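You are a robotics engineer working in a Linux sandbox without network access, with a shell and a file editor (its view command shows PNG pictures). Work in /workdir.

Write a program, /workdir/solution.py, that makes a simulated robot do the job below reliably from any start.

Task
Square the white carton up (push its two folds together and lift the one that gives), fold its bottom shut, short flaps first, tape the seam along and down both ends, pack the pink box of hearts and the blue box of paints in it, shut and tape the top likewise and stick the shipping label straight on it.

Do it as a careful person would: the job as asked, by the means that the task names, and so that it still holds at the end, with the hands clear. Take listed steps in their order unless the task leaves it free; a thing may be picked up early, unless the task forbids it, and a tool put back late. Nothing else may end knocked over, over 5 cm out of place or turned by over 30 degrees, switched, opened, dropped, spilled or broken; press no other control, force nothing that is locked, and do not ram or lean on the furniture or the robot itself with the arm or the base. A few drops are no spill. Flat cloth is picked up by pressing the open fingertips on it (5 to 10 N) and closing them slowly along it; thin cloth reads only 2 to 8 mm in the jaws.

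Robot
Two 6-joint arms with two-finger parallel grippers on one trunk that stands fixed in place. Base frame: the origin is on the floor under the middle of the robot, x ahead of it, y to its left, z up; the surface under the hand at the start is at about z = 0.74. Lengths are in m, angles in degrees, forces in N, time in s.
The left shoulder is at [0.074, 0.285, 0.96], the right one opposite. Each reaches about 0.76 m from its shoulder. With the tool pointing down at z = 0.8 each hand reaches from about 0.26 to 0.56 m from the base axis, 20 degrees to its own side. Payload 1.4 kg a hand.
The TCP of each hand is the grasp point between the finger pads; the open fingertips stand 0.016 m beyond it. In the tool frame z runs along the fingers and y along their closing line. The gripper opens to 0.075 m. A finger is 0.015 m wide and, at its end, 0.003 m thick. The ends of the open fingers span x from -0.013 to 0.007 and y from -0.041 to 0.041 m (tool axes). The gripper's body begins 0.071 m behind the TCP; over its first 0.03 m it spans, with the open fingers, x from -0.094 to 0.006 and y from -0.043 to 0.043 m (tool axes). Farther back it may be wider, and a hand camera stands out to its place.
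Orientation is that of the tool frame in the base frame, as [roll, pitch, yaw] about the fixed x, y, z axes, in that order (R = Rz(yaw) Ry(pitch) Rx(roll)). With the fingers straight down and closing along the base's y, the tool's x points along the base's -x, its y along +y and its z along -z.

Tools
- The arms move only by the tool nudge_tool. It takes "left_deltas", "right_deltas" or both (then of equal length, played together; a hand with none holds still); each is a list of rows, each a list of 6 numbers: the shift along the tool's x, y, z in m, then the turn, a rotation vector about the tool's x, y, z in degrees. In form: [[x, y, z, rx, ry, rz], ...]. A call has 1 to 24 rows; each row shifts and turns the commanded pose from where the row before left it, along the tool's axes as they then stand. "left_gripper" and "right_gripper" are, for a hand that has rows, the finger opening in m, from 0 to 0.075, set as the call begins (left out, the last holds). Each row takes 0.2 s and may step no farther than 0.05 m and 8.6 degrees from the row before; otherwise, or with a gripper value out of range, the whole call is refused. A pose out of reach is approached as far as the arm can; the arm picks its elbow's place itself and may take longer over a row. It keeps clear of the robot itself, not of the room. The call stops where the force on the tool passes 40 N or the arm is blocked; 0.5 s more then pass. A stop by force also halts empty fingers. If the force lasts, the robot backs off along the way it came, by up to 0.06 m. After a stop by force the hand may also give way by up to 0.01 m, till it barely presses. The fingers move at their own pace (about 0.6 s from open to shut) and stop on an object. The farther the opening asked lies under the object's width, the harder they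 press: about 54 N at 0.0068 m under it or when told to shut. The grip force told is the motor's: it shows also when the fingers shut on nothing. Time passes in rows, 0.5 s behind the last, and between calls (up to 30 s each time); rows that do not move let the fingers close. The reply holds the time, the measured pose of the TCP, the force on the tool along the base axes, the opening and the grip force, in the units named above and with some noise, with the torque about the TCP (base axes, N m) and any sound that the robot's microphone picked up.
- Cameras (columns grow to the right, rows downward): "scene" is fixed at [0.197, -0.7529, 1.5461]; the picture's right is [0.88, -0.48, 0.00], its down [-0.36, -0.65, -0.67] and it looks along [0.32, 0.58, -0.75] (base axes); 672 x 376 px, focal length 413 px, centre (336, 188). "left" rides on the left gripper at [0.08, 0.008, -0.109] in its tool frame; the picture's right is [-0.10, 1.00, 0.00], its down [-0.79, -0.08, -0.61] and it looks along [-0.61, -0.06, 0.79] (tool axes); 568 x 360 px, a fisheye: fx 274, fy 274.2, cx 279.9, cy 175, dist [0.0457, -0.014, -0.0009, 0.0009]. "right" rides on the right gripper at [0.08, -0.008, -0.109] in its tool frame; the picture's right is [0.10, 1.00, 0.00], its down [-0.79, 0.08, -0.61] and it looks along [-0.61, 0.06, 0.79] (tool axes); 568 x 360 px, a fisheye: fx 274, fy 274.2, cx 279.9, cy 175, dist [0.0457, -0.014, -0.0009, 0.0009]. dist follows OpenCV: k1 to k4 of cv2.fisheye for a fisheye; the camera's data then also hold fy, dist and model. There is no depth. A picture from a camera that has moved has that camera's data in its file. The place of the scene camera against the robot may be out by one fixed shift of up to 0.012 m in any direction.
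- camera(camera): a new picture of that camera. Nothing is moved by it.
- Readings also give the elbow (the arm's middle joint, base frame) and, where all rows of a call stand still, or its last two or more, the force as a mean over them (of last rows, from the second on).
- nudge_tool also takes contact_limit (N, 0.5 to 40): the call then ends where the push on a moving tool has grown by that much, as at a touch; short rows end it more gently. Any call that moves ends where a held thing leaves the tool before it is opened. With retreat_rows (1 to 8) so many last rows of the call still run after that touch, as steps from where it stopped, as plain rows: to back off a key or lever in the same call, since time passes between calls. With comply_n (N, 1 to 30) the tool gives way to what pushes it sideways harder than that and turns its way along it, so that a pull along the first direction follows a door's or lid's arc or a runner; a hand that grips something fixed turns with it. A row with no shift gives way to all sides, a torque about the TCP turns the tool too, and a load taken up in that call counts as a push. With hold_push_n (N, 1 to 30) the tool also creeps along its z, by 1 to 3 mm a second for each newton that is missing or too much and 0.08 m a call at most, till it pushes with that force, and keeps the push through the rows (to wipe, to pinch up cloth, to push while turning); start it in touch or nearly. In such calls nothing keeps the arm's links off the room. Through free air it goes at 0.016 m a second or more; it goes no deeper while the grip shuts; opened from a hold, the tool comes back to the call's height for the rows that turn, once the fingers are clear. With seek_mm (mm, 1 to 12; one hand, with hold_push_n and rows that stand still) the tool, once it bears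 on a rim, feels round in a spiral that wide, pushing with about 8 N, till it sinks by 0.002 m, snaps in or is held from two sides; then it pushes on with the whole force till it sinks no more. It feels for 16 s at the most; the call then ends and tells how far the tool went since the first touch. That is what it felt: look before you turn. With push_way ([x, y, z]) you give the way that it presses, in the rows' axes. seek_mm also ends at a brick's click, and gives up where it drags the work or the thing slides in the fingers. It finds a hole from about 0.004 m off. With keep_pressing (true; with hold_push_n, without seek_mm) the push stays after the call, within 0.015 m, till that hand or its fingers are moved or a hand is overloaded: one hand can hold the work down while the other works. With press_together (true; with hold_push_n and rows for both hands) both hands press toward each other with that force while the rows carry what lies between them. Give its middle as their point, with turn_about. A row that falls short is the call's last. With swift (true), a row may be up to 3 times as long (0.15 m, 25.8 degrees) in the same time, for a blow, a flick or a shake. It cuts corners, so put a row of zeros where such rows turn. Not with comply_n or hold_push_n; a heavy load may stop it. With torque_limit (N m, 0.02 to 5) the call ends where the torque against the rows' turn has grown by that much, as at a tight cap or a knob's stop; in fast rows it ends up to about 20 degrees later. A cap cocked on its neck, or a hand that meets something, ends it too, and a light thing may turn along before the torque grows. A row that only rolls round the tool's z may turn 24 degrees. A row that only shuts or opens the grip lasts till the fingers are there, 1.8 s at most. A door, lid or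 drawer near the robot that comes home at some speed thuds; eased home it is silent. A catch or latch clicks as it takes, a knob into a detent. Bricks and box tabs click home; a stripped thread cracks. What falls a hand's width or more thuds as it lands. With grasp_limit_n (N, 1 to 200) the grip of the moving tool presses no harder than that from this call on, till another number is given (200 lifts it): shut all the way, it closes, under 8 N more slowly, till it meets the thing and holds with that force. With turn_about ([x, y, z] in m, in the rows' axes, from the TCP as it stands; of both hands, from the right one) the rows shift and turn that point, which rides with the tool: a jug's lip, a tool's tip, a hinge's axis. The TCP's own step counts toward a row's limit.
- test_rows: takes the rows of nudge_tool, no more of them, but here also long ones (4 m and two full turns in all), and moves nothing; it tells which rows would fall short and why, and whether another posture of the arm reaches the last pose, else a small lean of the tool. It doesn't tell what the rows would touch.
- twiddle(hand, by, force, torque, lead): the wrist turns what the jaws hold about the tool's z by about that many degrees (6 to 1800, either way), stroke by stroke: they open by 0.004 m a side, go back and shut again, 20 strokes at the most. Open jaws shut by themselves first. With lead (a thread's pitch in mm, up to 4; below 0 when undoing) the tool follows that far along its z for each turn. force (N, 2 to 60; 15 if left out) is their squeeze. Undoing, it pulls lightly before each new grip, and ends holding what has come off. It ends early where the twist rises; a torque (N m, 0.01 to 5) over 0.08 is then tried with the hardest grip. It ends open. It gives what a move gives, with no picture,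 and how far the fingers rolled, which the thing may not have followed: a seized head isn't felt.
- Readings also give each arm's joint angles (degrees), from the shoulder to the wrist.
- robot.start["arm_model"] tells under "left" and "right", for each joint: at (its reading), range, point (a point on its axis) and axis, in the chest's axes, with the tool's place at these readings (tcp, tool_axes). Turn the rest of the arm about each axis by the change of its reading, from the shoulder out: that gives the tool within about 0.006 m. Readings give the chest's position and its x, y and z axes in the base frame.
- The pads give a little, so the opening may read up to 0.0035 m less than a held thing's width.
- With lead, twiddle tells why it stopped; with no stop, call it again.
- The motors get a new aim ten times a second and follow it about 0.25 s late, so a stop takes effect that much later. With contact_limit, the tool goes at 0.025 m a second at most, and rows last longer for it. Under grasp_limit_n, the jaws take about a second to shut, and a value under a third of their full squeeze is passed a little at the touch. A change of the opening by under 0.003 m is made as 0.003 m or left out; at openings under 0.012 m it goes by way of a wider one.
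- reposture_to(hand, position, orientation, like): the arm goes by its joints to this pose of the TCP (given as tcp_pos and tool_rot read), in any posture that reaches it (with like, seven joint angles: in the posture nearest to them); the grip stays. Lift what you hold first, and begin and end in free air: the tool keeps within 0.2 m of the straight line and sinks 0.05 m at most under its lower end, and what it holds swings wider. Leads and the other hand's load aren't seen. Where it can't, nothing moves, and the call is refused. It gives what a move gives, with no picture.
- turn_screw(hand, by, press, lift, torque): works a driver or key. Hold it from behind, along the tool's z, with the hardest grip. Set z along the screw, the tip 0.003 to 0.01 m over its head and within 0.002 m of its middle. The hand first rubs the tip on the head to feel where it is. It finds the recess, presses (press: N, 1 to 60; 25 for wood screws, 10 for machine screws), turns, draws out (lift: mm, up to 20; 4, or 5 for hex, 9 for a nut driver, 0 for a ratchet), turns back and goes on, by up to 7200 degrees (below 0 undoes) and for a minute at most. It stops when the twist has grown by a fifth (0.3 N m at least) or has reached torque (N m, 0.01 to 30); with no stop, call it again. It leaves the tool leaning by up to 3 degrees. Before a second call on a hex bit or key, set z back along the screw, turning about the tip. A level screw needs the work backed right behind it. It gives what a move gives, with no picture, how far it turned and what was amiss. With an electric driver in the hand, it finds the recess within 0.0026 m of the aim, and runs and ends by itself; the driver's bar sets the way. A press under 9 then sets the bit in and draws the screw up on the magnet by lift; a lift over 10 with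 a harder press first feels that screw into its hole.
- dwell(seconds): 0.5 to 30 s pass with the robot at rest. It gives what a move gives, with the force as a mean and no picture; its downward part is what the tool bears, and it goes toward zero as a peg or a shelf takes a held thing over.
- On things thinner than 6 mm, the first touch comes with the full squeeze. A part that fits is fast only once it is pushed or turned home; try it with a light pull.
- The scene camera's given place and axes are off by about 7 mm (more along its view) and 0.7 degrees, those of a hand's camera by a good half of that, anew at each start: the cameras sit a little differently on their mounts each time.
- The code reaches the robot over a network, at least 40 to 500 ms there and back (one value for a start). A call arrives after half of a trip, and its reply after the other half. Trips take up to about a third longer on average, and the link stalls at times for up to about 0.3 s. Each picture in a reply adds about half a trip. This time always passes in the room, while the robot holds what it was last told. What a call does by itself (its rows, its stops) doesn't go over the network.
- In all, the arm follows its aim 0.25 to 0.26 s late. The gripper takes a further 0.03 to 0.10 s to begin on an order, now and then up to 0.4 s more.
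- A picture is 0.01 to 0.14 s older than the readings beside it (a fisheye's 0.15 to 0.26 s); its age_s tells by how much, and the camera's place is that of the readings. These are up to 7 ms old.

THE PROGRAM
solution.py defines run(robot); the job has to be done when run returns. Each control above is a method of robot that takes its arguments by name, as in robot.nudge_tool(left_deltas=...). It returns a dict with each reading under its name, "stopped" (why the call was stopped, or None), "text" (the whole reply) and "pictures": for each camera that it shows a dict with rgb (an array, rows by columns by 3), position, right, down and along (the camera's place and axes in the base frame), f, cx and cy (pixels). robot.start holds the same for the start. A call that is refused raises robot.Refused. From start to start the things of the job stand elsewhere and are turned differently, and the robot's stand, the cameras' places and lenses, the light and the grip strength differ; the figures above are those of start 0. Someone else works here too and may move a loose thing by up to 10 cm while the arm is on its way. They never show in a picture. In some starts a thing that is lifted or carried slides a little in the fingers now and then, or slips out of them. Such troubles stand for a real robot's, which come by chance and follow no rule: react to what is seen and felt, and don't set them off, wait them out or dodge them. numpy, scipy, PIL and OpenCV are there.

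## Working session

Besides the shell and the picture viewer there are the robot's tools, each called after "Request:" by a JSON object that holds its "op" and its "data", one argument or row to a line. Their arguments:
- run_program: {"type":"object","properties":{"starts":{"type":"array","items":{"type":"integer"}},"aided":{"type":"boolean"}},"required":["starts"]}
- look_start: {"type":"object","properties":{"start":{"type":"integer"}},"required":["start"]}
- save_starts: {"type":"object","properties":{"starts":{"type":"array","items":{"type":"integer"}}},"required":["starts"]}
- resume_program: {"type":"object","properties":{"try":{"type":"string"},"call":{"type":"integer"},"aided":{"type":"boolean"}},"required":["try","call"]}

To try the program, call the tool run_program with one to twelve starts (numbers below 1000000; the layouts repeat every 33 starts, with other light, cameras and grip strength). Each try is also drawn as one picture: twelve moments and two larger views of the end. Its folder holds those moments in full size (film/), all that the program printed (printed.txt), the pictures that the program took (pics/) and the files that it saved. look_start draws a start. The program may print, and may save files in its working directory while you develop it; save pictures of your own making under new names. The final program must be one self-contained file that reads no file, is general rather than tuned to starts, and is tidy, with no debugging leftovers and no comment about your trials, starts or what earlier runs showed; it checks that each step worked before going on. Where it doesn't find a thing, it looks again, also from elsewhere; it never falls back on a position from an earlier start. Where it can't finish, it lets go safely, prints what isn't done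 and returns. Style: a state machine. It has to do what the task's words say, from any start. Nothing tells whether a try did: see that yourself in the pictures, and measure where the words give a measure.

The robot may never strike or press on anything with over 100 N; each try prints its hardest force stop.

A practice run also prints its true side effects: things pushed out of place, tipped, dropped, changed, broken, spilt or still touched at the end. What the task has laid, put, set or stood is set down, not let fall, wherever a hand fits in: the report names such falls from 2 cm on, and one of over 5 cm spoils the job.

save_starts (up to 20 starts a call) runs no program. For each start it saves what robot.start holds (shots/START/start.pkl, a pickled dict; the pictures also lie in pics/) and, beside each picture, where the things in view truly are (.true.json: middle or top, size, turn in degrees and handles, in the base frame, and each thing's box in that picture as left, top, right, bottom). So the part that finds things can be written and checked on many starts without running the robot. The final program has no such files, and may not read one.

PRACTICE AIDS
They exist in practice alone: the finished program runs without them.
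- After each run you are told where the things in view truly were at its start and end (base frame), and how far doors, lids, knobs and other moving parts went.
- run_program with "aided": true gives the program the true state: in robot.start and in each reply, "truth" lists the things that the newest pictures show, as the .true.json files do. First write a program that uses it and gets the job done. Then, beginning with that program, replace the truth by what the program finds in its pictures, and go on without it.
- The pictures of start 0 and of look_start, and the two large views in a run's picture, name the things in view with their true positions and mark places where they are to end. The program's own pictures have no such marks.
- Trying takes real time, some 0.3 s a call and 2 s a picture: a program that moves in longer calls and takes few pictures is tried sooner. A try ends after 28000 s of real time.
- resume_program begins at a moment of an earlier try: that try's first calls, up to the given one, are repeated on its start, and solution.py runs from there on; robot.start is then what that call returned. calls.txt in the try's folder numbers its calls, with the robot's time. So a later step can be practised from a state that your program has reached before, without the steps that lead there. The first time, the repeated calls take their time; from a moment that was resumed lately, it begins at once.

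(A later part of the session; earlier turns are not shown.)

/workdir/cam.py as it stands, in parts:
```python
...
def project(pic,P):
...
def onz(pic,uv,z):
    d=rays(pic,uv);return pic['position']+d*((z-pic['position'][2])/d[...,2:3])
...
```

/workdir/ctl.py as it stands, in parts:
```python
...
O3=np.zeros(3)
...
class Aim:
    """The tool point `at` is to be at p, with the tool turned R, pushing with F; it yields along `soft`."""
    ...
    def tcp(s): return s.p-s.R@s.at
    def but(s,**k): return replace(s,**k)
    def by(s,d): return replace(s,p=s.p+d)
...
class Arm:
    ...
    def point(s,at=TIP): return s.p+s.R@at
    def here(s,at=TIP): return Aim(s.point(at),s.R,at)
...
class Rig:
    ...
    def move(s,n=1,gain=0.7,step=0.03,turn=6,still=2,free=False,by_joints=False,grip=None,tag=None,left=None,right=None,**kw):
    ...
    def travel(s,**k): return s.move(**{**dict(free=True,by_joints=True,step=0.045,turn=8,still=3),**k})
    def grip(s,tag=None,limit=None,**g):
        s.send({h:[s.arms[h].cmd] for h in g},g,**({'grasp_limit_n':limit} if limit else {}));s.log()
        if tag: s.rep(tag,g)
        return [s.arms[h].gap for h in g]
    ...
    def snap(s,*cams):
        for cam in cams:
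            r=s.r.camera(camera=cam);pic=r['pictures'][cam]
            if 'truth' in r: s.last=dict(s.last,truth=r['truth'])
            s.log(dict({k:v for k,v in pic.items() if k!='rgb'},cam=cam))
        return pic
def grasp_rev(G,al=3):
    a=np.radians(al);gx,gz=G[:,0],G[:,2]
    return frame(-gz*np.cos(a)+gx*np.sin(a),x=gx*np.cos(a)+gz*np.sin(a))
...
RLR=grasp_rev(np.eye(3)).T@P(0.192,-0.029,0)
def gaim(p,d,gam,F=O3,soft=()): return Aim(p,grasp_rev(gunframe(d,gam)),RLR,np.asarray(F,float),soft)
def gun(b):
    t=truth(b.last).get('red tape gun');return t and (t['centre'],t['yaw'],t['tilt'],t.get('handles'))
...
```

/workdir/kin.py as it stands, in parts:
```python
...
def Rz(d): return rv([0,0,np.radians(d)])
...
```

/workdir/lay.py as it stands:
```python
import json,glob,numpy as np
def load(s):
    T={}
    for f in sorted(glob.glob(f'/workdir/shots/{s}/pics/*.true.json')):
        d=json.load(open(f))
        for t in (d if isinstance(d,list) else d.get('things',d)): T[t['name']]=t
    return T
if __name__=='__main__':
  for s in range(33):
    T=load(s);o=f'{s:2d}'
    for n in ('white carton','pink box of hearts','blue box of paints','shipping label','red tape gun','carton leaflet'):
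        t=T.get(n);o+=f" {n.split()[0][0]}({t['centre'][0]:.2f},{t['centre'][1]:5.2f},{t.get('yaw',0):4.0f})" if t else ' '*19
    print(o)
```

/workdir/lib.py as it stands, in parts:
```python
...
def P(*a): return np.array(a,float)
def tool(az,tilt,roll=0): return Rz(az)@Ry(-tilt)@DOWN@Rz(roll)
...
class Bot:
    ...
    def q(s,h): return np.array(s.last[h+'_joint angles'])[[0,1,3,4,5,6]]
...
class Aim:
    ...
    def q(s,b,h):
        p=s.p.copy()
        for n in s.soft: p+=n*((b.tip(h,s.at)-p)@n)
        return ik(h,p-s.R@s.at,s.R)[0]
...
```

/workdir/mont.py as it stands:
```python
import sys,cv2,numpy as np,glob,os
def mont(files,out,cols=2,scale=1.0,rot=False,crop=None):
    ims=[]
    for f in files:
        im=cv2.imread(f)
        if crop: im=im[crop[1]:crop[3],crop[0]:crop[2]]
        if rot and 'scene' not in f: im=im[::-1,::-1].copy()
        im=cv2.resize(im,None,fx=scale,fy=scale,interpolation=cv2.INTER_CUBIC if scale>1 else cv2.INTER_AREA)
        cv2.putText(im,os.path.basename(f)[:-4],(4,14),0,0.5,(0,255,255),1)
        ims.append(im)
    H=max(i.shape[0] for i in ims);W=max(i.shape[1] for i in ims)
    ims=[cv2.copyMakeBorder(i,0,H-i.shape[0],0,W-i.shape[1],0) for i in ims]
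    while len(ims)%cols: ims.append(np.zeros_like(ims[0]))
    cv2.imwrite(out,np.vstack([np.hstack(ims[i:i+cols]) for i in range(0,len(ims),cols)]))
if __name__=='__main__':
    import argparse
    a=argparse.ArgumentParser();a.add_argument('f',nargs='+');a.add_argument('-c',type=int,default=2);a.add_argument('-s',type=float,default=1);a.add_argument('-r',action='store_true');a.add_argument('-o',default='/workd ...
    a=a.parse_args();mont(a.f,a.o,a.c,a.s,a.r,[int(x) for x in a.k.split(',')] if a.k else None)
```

View /workdir/v/m.png

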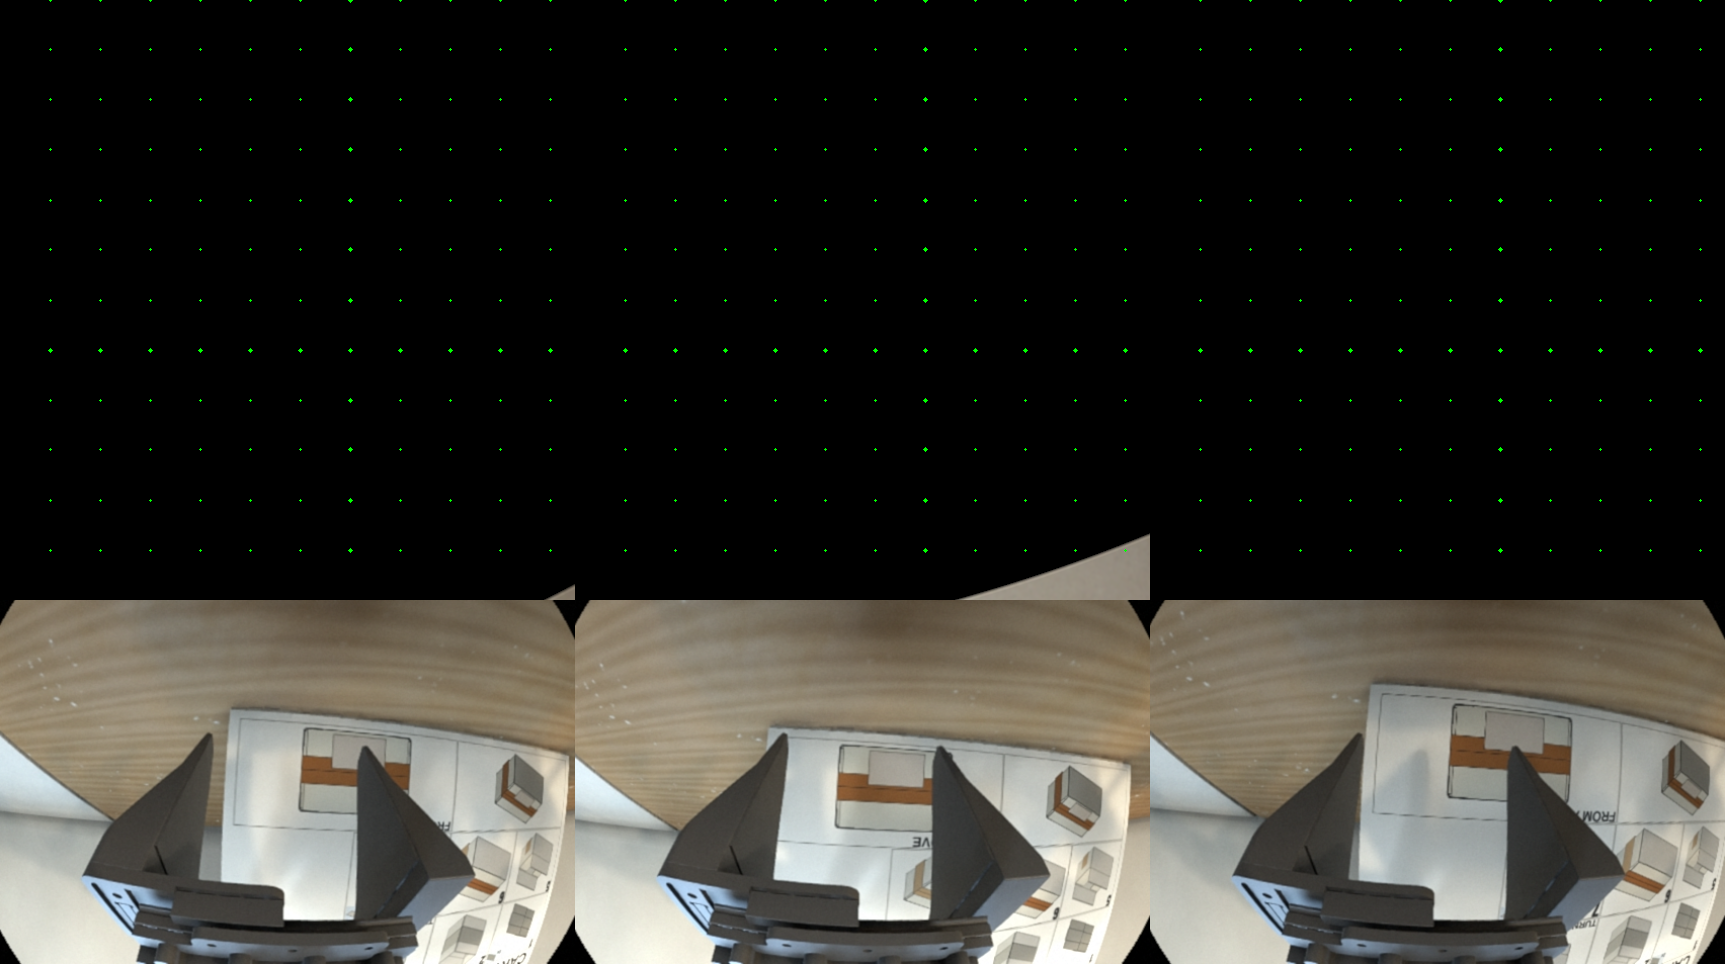

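```bash
cd /workdir && cat > body.py <<'E'
from ctl import *
def chain(a,b,r,n): return [(*(np.asarray(a)+(np.asarray(b)-np.asarray(a))*t),r) for t in np.linspace(0,1,n)]
def hand_spheres(gap):
    S=[]
    for s in (1,-1):
        S+=chain((0,s*(gap/2+0.002),0.011),(0,s*(gap/2+0.008),-0.055),0.008,7)+chain((-0.012,s*(gap/2+0.003),-0.002),(-0.065,s*(gap/2+0.008),-0.06),0.008,7)
        for x in (-0.012,-0.044,-0.076): S+=[(x,s*0.026,-0.086,0.021)]
    S+=chain((-0.044,0,-0.11),(-0.044,0,-0.17),0.036,3)+chain((0.01,0,-0.125),(0.07,0,-0.12),0.008,5)+[(0.087,0,-0.118,0.02)]
    return np.array(S)
GUN=np.array(chain((-0.28,0.029,0),(-0.18,0.029,0),0.02,5)+[(-0.107+0.026*np.cos(a),0.06+0.026*np.sin(a),0,0.034) for a in np.arange(6)*1.047]+chain((0,0,-0.014),(0,0,0.014),0.015,3)+[(-0.04,0.012,0,0.028)])
def spheres(h,q,gap=0.075,gun=False):
    p,R,Pn,A=fk(h,q,True);H=hand_spheres(gap);H[:,:3]=H[:,:3]@R.T+p
    up=A[4]*SIDE[h]
    L=chain(Pn[1],Pn[2],0.04,7)+chain(Pn[2],Pn[3],0.038,7)+chain(Pn[3]+up*0.03,Pn[4]+up*0.065,0.036,3)+[(*Pn[4],0.036)]
    S=[np.array(L),H]
    if gun:
        G=GUN.copy();G[:,:3]=(G[:,:3]@grasp_rev(np.eye(3))+RLR)@R.T+p;S.append(G)
    return np.vstack(S)
def gap_between(a,b):
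    d=np.linalg.norm(a[:,None,:3]-b[None,:,:3],axis=2)-a[:,None,3]-b[None,:,3];i=np.unravel_index(d.argmin(),d.shape)
    return d.min(),i
E
cat > t1.py <<'E'
from body import *
for z0 in (0.914,0.844):
 for cy in (-0.06,-0.09):
  c=P(0.395,cy,z0);u=Rz(-88)[:,0];v=np.cross(Z,u);d=-u;print(c)
  Rs=[gaim(c+u*a+Z*z,d,g) for a,z,g in ((-0.085,0.015,50),(-0.115,0.0,70),(-0.115,-0.06,72),(-0.115,-0.06,40),(-0.13,0.06,45))]
  qs=[ik('right',a.tcp(),a.R) for a in Rs];print('  ',[round(q[1]) for q in qs], 'min x,z of wrist',[spheres('right',q[0])[12:18,[0,2]].min(0).round(2) for q in qs[2:3]])
  for pos,az,t,roll in ((c,-45,25,0),(c,-45,25,-45),(c,-45,25,45),(c+v*0.03,-45,30,45),(c+v*0.03+Z*0.08,-45,40,0),(P(0.5,0.05,z0+0.13),-30,50,0),(P(0.52,0.25,z0+0.16),-10,55,0)):
    a=Aim(pos,tool(az,t,roll));q,m=ik('left',a.tcp(),a.R)
    print('    ',pos,az,t,roll,round(m),[round(1000*gap_between(spheres('left',q),spheres('right',x[0],0.02,True))[0]) for x in qs])
E
python3 t1.py
```

```text
[ 0.395 -0.06   0.914]
   [16, 7, 8, 17, 9] min x,z of wrist [array([0.19, 0.96])]
     [ 0.395 -0.06   0.914] -45 25 0 33 [-52, 0, 31, -9, -72]
     [ 0.395 -0.06   0.914] -45 25 -45 40 [-52, 3, 31, -8, -59]
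     [ 0.395 -0.06   0.914] -45 25 45 38 [-40, 1, 23, -21, -63]
     [ 0.425 -0.059  0.914] -45 30 45 41 [-47, -16, 5, -46, -69]
     [ 0.425 -0.059  0.994] -45 40 0 38 [-27, 21, 42, 18, -64]
     [0.5   0.05  1.044] -30 50 0 47 [-16, -14, 42, 5, -54]
     [0.52  0.25  1.074] -10 55 0 60 [16, 14, 62, 31, -22]
[ 0.395 -0.09   0.914]
   [17, 14, 14, 18, 16] min x,z of wrist [array([0.19, 0.96])]
     [ 0.395 -0.09   0.914] -45 25 0 23 [-68, -9, 22, -24, -56]
     [ 0.395 -0.09   0.914] -45 25 -45 30 [-58, -8, 26, -24, -47]
     [ 0.395 -0.09   0.914] -45 25 45 28 [-54, 1, 23, -21, -65]
     [ 0.425 -0.089  0.914] -45 30 45 31 [-62, -16, 5, -46, -61]
     [ 0.425 -0.089  0.994] -45 40 0 29 [-34, 12, 40, 4, -52]
     [0.5   0.05  1.044] -30 50 0 47 [-22, -9, 43, -19, -54]
     [0.52  0.25  1.074] -10 55 0 60 [31, 5, 66, 51, 3]
[ 0.395 -0.06   0.844]
   [16, 10, 5, 17, 15] min x,z of wrist [array([0.19, 0.89])]
     [ 0.395 -0.06   0.844] -45 25 0 47 [-7, 27, 59, 16, -49]
     [ 0.395 -0.06   0.844] -45 25 -45 53 [-13, 26, 58, 8, -46]
     [ 0.395 -0.06   0.844] -45 25 45 52 [-21, 1, 23, -21, -45]
     [ 0.425 -0.059  0.844] -45 30 45 54 [-33, -16, 5, -46, -50]
     [ 0.425 -0.059  0.924] -45 40 0 56 [-4, 41, 65, 33, -27]
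     [0.5   0.05  0.974] -30 50 0 68 [-9, -14, 42, 5, -32]
     [0.52  0.25  1.004] -10 55 0 64 [16, 14, 66, 31, -22]
[ 0.395 -0.09   0.844]
   [17, 14, 14, 18, 16] min x,z of wrist [array([0.19, 0.89])]
     [ 0.395 -0.09   0.844] -45 25 0 36 [-18, 20, 55, 12, -56]
     [ 0.395 -0.09   0.844] -45 25 -45 43 [-18, 22, 55, 8, -51]
     [ 0.395 -0.09   0.844] -45 25 45 40 [-21, 1, 23, -21, -60]
     [ 0.425 -0.089  0.844] -45 30 45 43 [-33, -16, 5, -46, -61]
     [ 0.425 -0.089  0.924] -45 40 0 46 [-4, 40, 66, 33, -35]
     [0.5   0.05  0.974] -30 50 0 68 [-22, -9, 43, -19, -37]
     [0.52  0.25  1.004] -10 55 0 64 [31, 5, 66, 51, 3]
```

```bash
cd /workdir && cat > t1.py <<'E'
from body import *
from scipy.optimize import differential_evolution as de
def score(x,z0,cx,cy,phi,G,show=False):
    c=P(cx,cy,z0);u=Rz(phi)[:,0];v=np.cross(Z,u);d=-u
    qs=[ik('right',a.tcp(),a.R) for a in [gaim(c+u*a+Z*z,d,G) for a,z in ((-0.09,0.015),(-0.115,0.0),(-0.115,-0.06))]]
    a=Aim(c+u*x[0]+v*x[1],tool(*x[2:5]));q,m=ik('left',a.tcp(),a.R)
    S=spheres('left',q,0.03);g=[gap_between(S,spheres('right',y[0],0.02,True)) for y in qs]
    if show: print(z0,cx,cy,phi,G,np.round(x,3),'mL',round(m),'mR',[round(y[1]) for y in qs],[(round(y[0]*1000),int(y[1][0]),int(y[1][1])) for y in g])
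    return -min(min(y[0] for y in g)*1000,3*m)
for cx,cy,phi in ((0.395,-0.06,-88),(0.395,-0.09,-88),(0.36,-0.06,-88),(0.43,-0.09,-88),(0.395,-0.06,-78),(0.395,-0.09,-98),(0.36,-0.12,-90)):
    for G in (72,):
        r=de(score,[(-0.05,0.07),(-0.055,0.055),(-120,30),(0,50),(-100,100)],args=(0.914,cx,cy,phi,G),maxiter=14,popsize=7,seed=0,polish=False)
        score(r.x,0.914,cx,cy,phi,G,True)
E
time python3 t1.py
```

```text
0.914 0.395 -0.06 -88 72 [ -0.01   -0.048  -3.775  34.547 -44.808] mL 26 mR [13, 6, 8] [(40, 11, 10), (41, 3, 15), (40, 60, 5)]
0.914 0.395 -0.09 -88 72 [  0.003  -0.047 -46.11   37.227 -34.669] mL 64 mR [14, 14, 14] [(36, 11, 11), (39, 3, 15), (39, 60, 9)]
0.914 0.36 -0.06 -88 72 [  0.004  -0.054 -52.139  42.47   -2.494] mL 60 mR [10, 9, 9] [(25, 12, 10), (25, 3, 15), (27, 60, 10)]
0.914 0.43 -0.09 -88 72 [ -0.     -0.051 -38.263  29.642 -28.724] mL 41 mR [18, 15, 17] [(42, 10, 11), (44, 4, 15), (41, 60, 8)]
0.914 0.395 -0.06 -78 72 [ -0.035  -0.053 -32.605  47.115  -2.896] mL 55 mR [19, 18, 18] [(16, 11, 15), (14, 3, 16), (21, 2, 16)]
0.914 0.395 -0.09 -98 72 [  0.017   0.009 -28.513  32.489 -35.455] mL 36 mR [9, -2, 0] [(43, 10, 10), (51, 60, 6), (52, 60, 6)]
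0.914 0.36 -0.12 -90 72 [ -0.019  -0.048 -48.371  37.296 -23.429] mL 65 mR [11, 10, 10] [(29, 12, 10), (31, 3, 16), (33, 60, 10)]
real	0m9.008s
user	0m8.729s
sys	0m0.152s
```

```bash
cd /workdir && cat > t1.py <<'E'
from body import *
for z0 in (0.914,0.844):
    c=P(0.394,-0.07,z0);u=Rz(-88)[:,0];v=np.cross(Z,u);d=-u
    W=[Aim(P(0.30,0.45,1.0),tool(25,40)),Aim(P(0.42,0.40,z0+0.24),tool(10,68)),Aim(P(0.44,0.10,z0+0.24),tool(-30,68)),Aim(c-v*0.03+Z*0.13,tool(-45,52,-20)),Aim(c-v*0.035,tool(-43,35,-32))]
    Q=[ik('left',a.tcp(),a.R) for a in W];print([round(q[1]) for q in Q])
    for a,z,g in ((-0.06,0.015,40),(-0.088,0.015,72),(-0.115,-0.06,72),(-0.115,-0.06,42)):
        A=gaim(c+u*a+Z*z,d,g);S=spheres('right',ik('right',A.tcp(),A.R)[0],0.02,True)
        print(a,z,g,[round(1000*min(gap_between(spheres('left',q0[0]+(q1[0]-q0[0])*t,0.03),S)[0] for t in np.linspace(0,1,8))) for q0,q1 in zip(Q,Q[1:])])
E
python3 t1.py
```

```text
[45, 60, 64, 61, 61]
-0.06 0.015 40 [155, -15, -34, -58]
-0.088 0.015 72 [86, 17, 16, 16]
-0.115 -0.06 72 [67, 63, 32, 24]
-0.115 -0.06 42 [126, -13, -13, 1]
[45, 50, 58, 65, 68]
-0.06 0.015 40 [162, -15, -34, -58]
-0.088 0.015 72 [78, 18, 23, 23]
-0.115 -0.06 72 [71, 67, 25, 23]
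-0.115 -0.06 42 [113, -13, -13, 17]
```

```bash
cd /workdir && cat > solution.py <<'E'
import sys; sys.path.insert(0,'/workdir')
from ctl import *
def run(robot):
    b=Rig(robot,('048_start18',159));r=b.right;l=b.left
    c=P(0.394,-0.058,0.914);u=Rz(-87)[:,0];v=np.cross(Z,u);d=-u;z0=c[2]
    A=lambda a,z,g,F=O3,soft=(): gaim(c+u*a+Z*z,d,g,F,soft)
    rol=lambda: np.array([u,v,Z])@(r.point(RLR)-c)
    W=[Aim(P(0.32,0.45,0.98),tool(25,40)),Aim(P(0.42,0.40,z0+0.24),tool(10,68)),Aim(P(0.44,0.10,z0+0.25),tool(-30,68)),Aim(c-v*0.03+Z*0.13,tool(-45,52,-20)),Aim(c-v*0.035+Z*0.02,tool(-43,35,-32))]
    b.travel(left=[l.here().by(P(0,0.08,0.04)),W[0]],grip={'left':0.04})
    for a,g in ((-0.083,60),(-0.086,72)): b.move(right=A(a,0.015,g,d*1-Z*7,[Z]),gain=0.5,tag=a)
    b.travel(left=W[1:],tag='over')
    b.move(2,left=W[-1].by(-Z*0.02).but(F=-Z*16),gain=0.4,tag='hold')
    b.snap('scene')
    z0=rol()[2]
    for a in np.arange(-0.094,-0.132,-0.006):
        b.move(right=A(a,z0,72,d*1-Z*5),gain=0,tag=round(a,3))
        if rol()[2]<z0-0.005: break
    a=rol()[0]
    for z in (-0.005,-0.02,-0.035,-0.05,-0.06): b.move(right=A(a,z,72,-Z*1.5+u*4.5,[u]),gain=0.4,tag=z);print(rol())
    b.snap('scene')
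    b.move(right=A(rol()[0],-0.06,72),gain=0.3,tag='ease')
    b.travel(left=W[::-1],tag='away')
    b.travel(left=Aim(P(0.40,0.36,0.82),tool(-80,40)));b.snap('left')
    a=rol()[0]
    for g in (62,52,44,36,28):
        b.move(right=A(a-0.002,-0.06,g),gain=0.5,tag=g)
        if 'snap' in ''.join(b.heard): break
    b.move(right=A(a-0.02,-0.05,g),tag='off');b.move(right=A(a-0.02,0.06,g),tag='off')
    b.snap('left')
    b.travel(right=[A(0,0.07,10),A(0.2,0.05,-10)])
    G2=Rz(65);p2=P(0.36,-0.53,0.769);g=Aim(p2,grasp_rev(G2),O3)
    b.travel(right=g.by(Z*0.12));b.move(2,right=g.by(Z*0.012));r.weight=1;b.move(right=g,gain=0);r.weight=0
    b.grip(right=0.06);b.move(right=g.by(Z*0.1),free=True);print(gun(b))
    b.travel(left=Aim(P(0.40,0.10,0.94),tool(-85,55)),grip={'left':0.075});b.snap('left','scene')
E
python3 dry.py | tail -3
```

```text
                 ^^^^^^^^^^^^^^^^^^^^^^^^^^^^^^^^^^^^^^^^^^^^^^^^^^^^^^^^^^^^^^^^^^^^^^^^^^^^^^^^
RuntimeError: !! reach left -3.8 [ -31.   35.   86.   78.   54. -122.] [0.402 0.411 0.865]
```

```bash
cd /workdir && sed -i 's/\[l.here().by(P(0,0.08,0.04)),W\[0\]\]/W[0]/; s/Aim(P(0.40,0.36,0.82),tool(-80,40))/Aim(P(0.40,0.36,0.82),tool(-70,40))/' solution.py && python3 dry.py | tail -3
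```

```text
dry ok
```

Request:
{"op": "resume_program", "data": {
  "try": "048_start18",
  "call": 159,
  "aided": true
}}

```text
start 18: the program ran to its end; ended at 382 s after 43 calls; force stops 0; side effects: none; picture: runs/050_start18/film.png
truly, at the start (base frame, m): white carton middle [0.378, -0.111, 0.742], turned -94.0 degrees; pink box of hearts middle [0.339, 0.121, 0.76], turned 117.0 degrees; white carton inside top [0.334, -0.108, 0.813], turned -94.0 degrees; blue box of paints middle [0.488, 0.243, 0.757], turned -82.0 degrees; shipping label middle [0.629, 0.124, 0.815], turned -79.0 degrees; white carton front bottom flap middle [0.292, -0.105, 0.742], turned to 0.0 degrees (shut 90.0, open 0.0); white carton left bottom flap middle [0.298, -0.076, 0.748], turned to 0.0 degrees (shut 90.0, open 0.0); white carton back bottom flap middle [0.283, -0.245, 0.751], turned to 0.0 degrees (shut 90.0, open 0.0); white carton left wall middle [0.38, -0.081, 0.748], turned to 2.0 degrees (shut 90.0, open 0.0); white carton back wall middle [0.37, -0.25, 0.751], turned to 178.0 degrees (shut 90.0, open 0.0); white carton right bottom flap middle [0.285, -0.275, 0.744], turned to -0.0 degrees (shut 90.0, open 0.0); white carton right wall middle [0.368, -0.281, 0.744], turned to 2.0 degrees (shut 90.0, open 0.0); white carton left top flap middle [0.463, -0.086, 0.748], turned to 0.0 degrees (shut 90.0, open 0.0); white carton front top flap middle [0.465, -0.116, 0.742], turned to 0.0 degrees (shut 90.0, open 0.0); white carton back top flap middle [0.456, -0.256, 0.751], turned to 0.0 degrees (shut 90.0, open 0.0); red tape gun middle [0.455, -0.464, 0.769], turned 21.0 degrees
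truly, at the end (base frame, m): white carton middle [0.328, -0.103, 0.861], turned -86.0 degrees; pink box of hearts middle [0.339, 0.122, 0.76], turned 117.0 degrees; white carton inside top [0.4, -0.098, 0.906], turned -86.0 degrees; blue box of paints middle [0.488, 0.243, 0.757], turned -82.0 degrees; shipping label middle [0.63, 0.124, 0.815], turned -79.0 degrees; red tape gun middle [0.37, -0.473, 0.769], turned 65.0 degrees; white carton left wall middle [0.393, 0.001, 0.861], turned to 88.2 degrees (shut 90.0, open 0.0); white carton left bottom flap middle [0.394, -0.034, 0.908], turned to 89.9 degrees (shut 90.0, open 0.0); white carton left top flap middle [0.393, 0.001, 0.779], turned to 1.0 degrees (shut 90.0, open 0.0); white carton front bottom flap middle [0.364, -0.101, 0.912], turned to 90.3 degrees (shut 90.0, open 0.0); white carton back bottom flap middle [0.436, -0.1, 0.912], turned to 90.0 degrees (shut 90.0, open 0.0); white carton back wall middle [0.472, -0.097, 0.861], turned to 91.8 degrees (shut 90.0, open 0.0); white carton right bottom flap middle [0.406, -0.166, 0.908], turned to 89.9 degrees (shut 90.0, open 0.0); white carton back top flap middle [0.471, -0.097, 0.775], turned to 1.0 degrees (shut 90.0, open 0.0); white carton front top flap middle [0.327, -0.103, 0.775], turned to -1.2 degrees (shut 90.0, open 0.0); label feeder middle [0.662, 0.13, 0.777], turned -79.0 degrees
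truly, parts that move: white carton front bottom flap turns from 90 (shut) to 0 (open) degrees: 0 at the start, 0 to 90.3 on the way, 90.3 at the end; white carton left bottom flap turns from 90 (shut) to 0 (open) degrees: 0 at the start, 0 to 90 on the way, 89.9 at the end; white carton back bottom flap turns from 90 (shut) to 0 (open) degrees: 0 at the start, 0 to 90.3 on the way, 90 at the end; white carton left wall turns from 90 (shut) to 0 (open) degrees: 2 at the start, 2 to 88.2 on the way, 88.2 at the end; white carton back wall turns from 90 (shut) to 0 (open) degrees: 178 at the start, 91.8 to 178 on the way, 91.8 at the end; white carton right bottom flap turns from 90 (shut) to 0 (open) degrees: -0 at the start, -0 to 90 on the way, 89.9 at the end; white carton right wall turns from 90 (shut) to 0 (open) degrees: 2 at the start, 2 to 88.2 on the way, 88.2 at the end; white carton left top flap turns from 90 (shut) to 0 (open) degrees: 0 at the start, 0 to 1.1 on the way, 1 at the end
F[0 0 -5] BW=92 Bb=90 Fb=90 Lb=90 |[0.323, -0.06, 0.861] y-87 t90
#163 -0.086 r e[-2 -1 2] 0d F[0 0 -5] BW=92 Bb=90 Fb=90 Lb=90 |[0.323, -0.06, 0.861] y-87 t90
#165 over l e[-2 2 -1] 0d F[0 0 0] BW=92 Bb=90 Fb=90 Lb=90 |[0.323, -0.06, 0.861] y-87 t90
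#167 hold l e[-4 6 3] 2d F[2 -4 -20] BW=92 Bb=90 Fb=90 Lb=90 Bt=4 Ft=-2 |[0.327, -0.06, 0.861] y-87 t90
#169 -0.094 r e[1 1 1] 1d F[0 0 -3] BW=92 Bb=90 Fb=90 Lb=90 Rb=90 Ft=-3 |[0.327, -0.06, 0.861] y-87 t90
#170 -0.1 r e[1 -1 1] 1d F[-1 1 -3] BW=92 Bb=90 Fb=90 Lb=90 Rb=90 Ft=-3 |[0.327, -0.06, 0.861] y-87 t90
#171 -0.106 r e[1 0 1] 1d F[0 0 -3] BW=92 Bb=90 Fb=90 Lb=90 Rb=90 Ft=-3 |[0.328, -0.06, 0.861] y-87 t90
   >> ['heard: rip']
#172 -0.112 r e[1 10 -16] 4d F[0 0 -1] BW=92 Bb=90 Fb=90 Lb=90 Rb=90 Ft=-3 |[0.328, -0.06, 0.861] y-87 t90
   >> ['heard: rip']
#173 -0.005 r e[2 -4 4] 0d F[0 -5 0] BW=92 Bb=90 Fb=90 Lb=90 Rb=90 Ft=-4 |[0.329, -0.061, 0.861] y-87 t90
[-0.1178  0.0019 -0.0007]
   >> ['heard: rip']
#174 -0.02 r e[-1 -8 5] 1d F[0 -5 0] BW=92 Bb=90 Fb=90 Lb=90 Rb=90 Ft=-4 |[0.331, -0.065, 0.861] y-87 t90
[-0.1139 -0.001  -0.0147]
   >> ['heard: rip']
#175 -0.035 r e[-1 -14 -4] 2d F[0 -5 0] BW=92 Bb=90 Fb=90 Lb=90 Rb=90 Ft=-4 |[0.332, -0.071, 0.861] y-88 t90
[-0.1077 -0.002  -0.0385]
#176 -0.05 r e[1 -19 -7] 2d F[0 -5 0] BW=92 Bb=90 Fb=90 Lb=90 Rb=90 Ft=-4 |[0.333, -0.076, 0.861] y-88 t90
[-0.1027  0.0004 -0.0568]
#177 -0.06 r e[2 -20 3] 1d F[0 -6 -1] BW=92 Bb=90 Fb=90 Lb=90 Rb=90 Ft=-4 |[0.333, -0.077, 0.861] y-88 t90
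[-0.1016  0.0005 -0.0575]
#179 ease r e[1 1 5] 1d F[0 -1 1] BW=92 Bb=90 Fb=90 Lb=90 Rb=90 Bt=2 Ft=-4 |[0.333, -0.077, 0.861] y-88 t90
   >> ['the right forearm leant on something, up to 8 N']
#181 away l e[-1 -1 5] 1d F[2 1 -3] BW=92 Bb=90 Fb=90 Lb=90 Rb=90 |[0.329, -0.085, 0.861] y-88 t90
#184 62 r e[-3 -15 7] 4d F[0 0 0] BW=92 Bb=90 Fb=90 Rb=90 |[0.328, -0.103, 0.861] y-86 t90
#185 52 r e[1 -8 1] 2d F[-1 1 0] BW=92 Bb=90 Fb=90 Rb=90 |[0.328, -0.103, 0.861] y-86 t90
#186 44 r e[-1 -1 1] 0d F[0 0 1] BW=92 Bb=90 Fb=90 Rb=90 |[0.328, -0.103, 0.861] y-86 t90
#187 36 r e[0 -1 1] 0d F[0 0 0] BW=92 Bb=90 Fb=90 Rb=90 |[0.328, -0.103, 0.861] y-86 t90
#188 28 r e[1 -3 1] 0d F[-1 0 0] BW=92 Bb=90 Fb=90 Rb=90 |[0.328, -0.103, 0.861] y-86 t90
#189 off r e[0 1 7] 1d F[-1 0 0] BW=92 Bb=90 Fb=90 Rb=90 |[0.328, -0.103, 0.861] y-86 t90
   >> ['heard: snap']
#190 off r e[2 2 -5] 0d F[-2 0 1] BW=92 Bb=90 Fb=90 Rb=90 |[0.328, -0.103, 0.861] y-86 t90
([0.37, -0.473, 0.769], 65.0, 0, [[0.346, -0.565, 0.769]])
```

```bash
cd /workdir && ./lp 6 -c 3 -s 0.9
```

```text
(no output)
```

View /workdir/v/m.png

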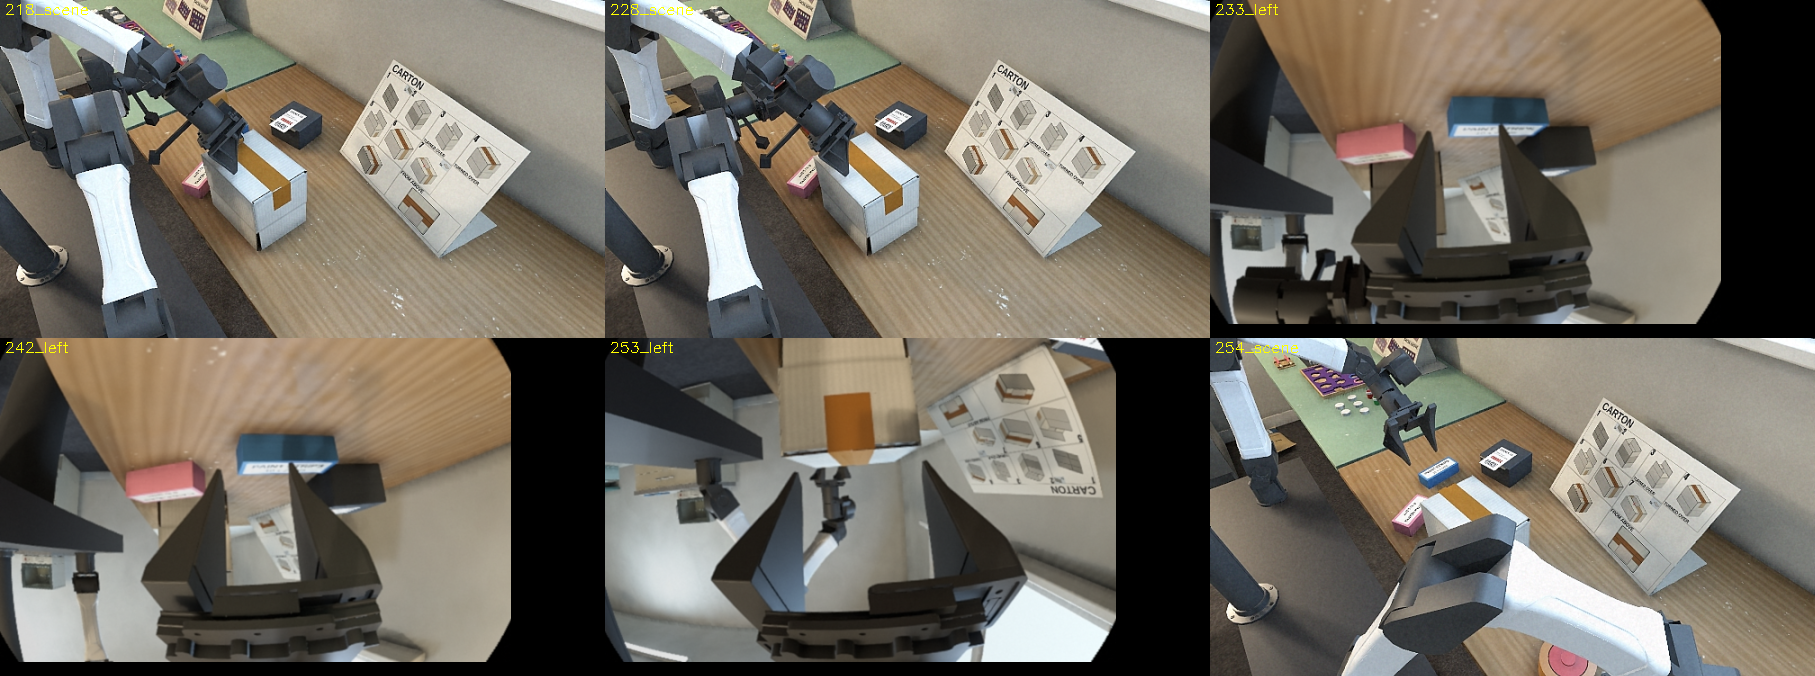

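```bash
cd /workdir
cat > t1.py <<'E'
from body import *
from cam import *
def entries(run):
    f=open(f'runs/{run}/log.pkl','rb');o={}
    try:
        while 1: e=pickle.load(f);o[e['n']]=e
    except EOFError: return o
E=entries('050_start18');print(max(E))
for n in (165,167,172,177,179,180,181):
    a=E[n]['arms'];SL,SR=spheres('left',a['left'].q,0.04),spheres('right',a['right'].q,0.02,True);g=gap_between(SL,SR)
    print(n,a['left'].q.round(),a['right'].q.round(),round(g[0]*1000),int(g[1][0]),int(g[1][1]),len(SL),'elbow',SR[6,:3].round(2),'J4',SR[13,:3].round(2))
c=P(0.394,-0.058,0.914);u=Rz(-87)[:,0];v=np.cross(Z,u);z0=c[2]
W=[Aim(P(0.32,0.45,0.98),tool(25,40)),Aim(P(0.42,0.40,z0+0.24),tool(10,68)),Aim(P(0.44,0.10,z0+0.25),tool(-30,68)),Aim(c-v*0.03+Z*0.13,tool(-45,52,-20)),Aim(c-v*0.035+Z*0.02,tool(-43,35,-32))]
Q=[ik('left',a.tcp(),a.R)[0] for a in W];SR=spheres('right',E[179]['arms']['right'].q,0.02,True)
for q0,q1 in zip(Q,Q[1:]): print([(round(1000*g[0]),int(g[1][0]),int(g[1][1])) for t in np.linspace(0,1,5) if (g:=gap_between(spheres('left',q0+(q1-q0)*t,0.04),SR))])
pic=pickle.load(open('shots/18/start.pkl','rb'))['pictures']['scene']
for z in (0.8,0.85,0.9): print(z,onz(pic,[46,292],z).round(3),onz(pic,[215,375],z).round(3),onz(pic,[103,140],z).round(3))
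print(project(pic,[[0.06,0.3,z] for z in (0.8,0.85,0.9)]).round())
E
python3 t1.py; cp shots/18/pics/000_scene.png v/a.png; python3 mont.py shots/18/pics/000_scene.png runs/050_start18/pics/228_scene.png -s 1.3
```

```text
202
165 [49. 17. 97. 31. 94. 37.] [ 74.  59.  58. -24. 164. -69.] 35 4 16 61 elbow [ 0.13 -0.06  1.1 ] J4 [0.19 0.17 1.04]
167 [ 49.  18. 100.  29.  94.  36.] [ 74.  59.  59. -24. 164. -69.] 29 26 74 61 elbow [ 0.13 -0.06  1.1 ] J4 [0.19 0.17 1.04]
172 [ 49.  18. 100.  29.  94.  36.] [ 75.  67.  42. -16. 164. -65.] 28 3 15 61 elbow [ 0.13 -0.05  1.06] J4 [0.19 0.2  1.04]
177 [49. 19. 99. 25. 93. 37.] [ 75.  69.  56. -32. 164. -69.] 40 60 9 61 elbow [ 0.13 -0.04  1.06] J4 [0.19 0.18 0.96]
179 [49. 19. 99. 25. 93. 37.] [ 75.  69.  55. -32. 164. -69.] 39 60 9 61 elbow [ 0.13 -0.04  1.05] J4 [0.19 0.19 0.97]
180 [-27. -24. 119.  33.  84.  -5.] [ 74.  69.  55. -31. 166. -69.] 70 0 54 61 elbow [ 0.13 -0.04  1.05] J4 [0.2  0.18 0.97]
181 [-32. -24. 127.  37.  85.  -5.] [ 74.  69.  55. -31. 166. -69.] 71 0 54 61 elbow [ 0.13 -0.04  1.05] J4 [0.2  0.18 0.97]
[(68, 0, 54), (67, 0, 54), (66, 0, 54), (65, 0, 54), (64, 0, 54)]
[(64, 0, 54), (62, 0, 54), (61, 0, 54), (60, 0, 54), (61, 0, 54)]
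[(61, 0, 54), (61, 0, 54), (62, 0, 54), (57, 60, 10), (28, 60, 9)]
[(28, 60, 9), (22, 60, 9), (20, 60, 9), (21, 60, 9), (26, 60, 9)]
0.8 [-0.057  0.054  0.8  ] [ 0.126 -0.288  0.8  ] [0.171 0.482 0.8  ]
0.85 [-0.045  0.005  0.85 ] [ 0.125 -0.313  0.85 ] [0.166 0.402 0.85 ]
0.9 [-0.033 -0.044  0.9  ] [ 0.124 -0.337  0.9  ] [0.162 0.321 0.9  ]
[[ 77. 194.]
 [ 68. 179.]
 [ 58. 162.]]
```

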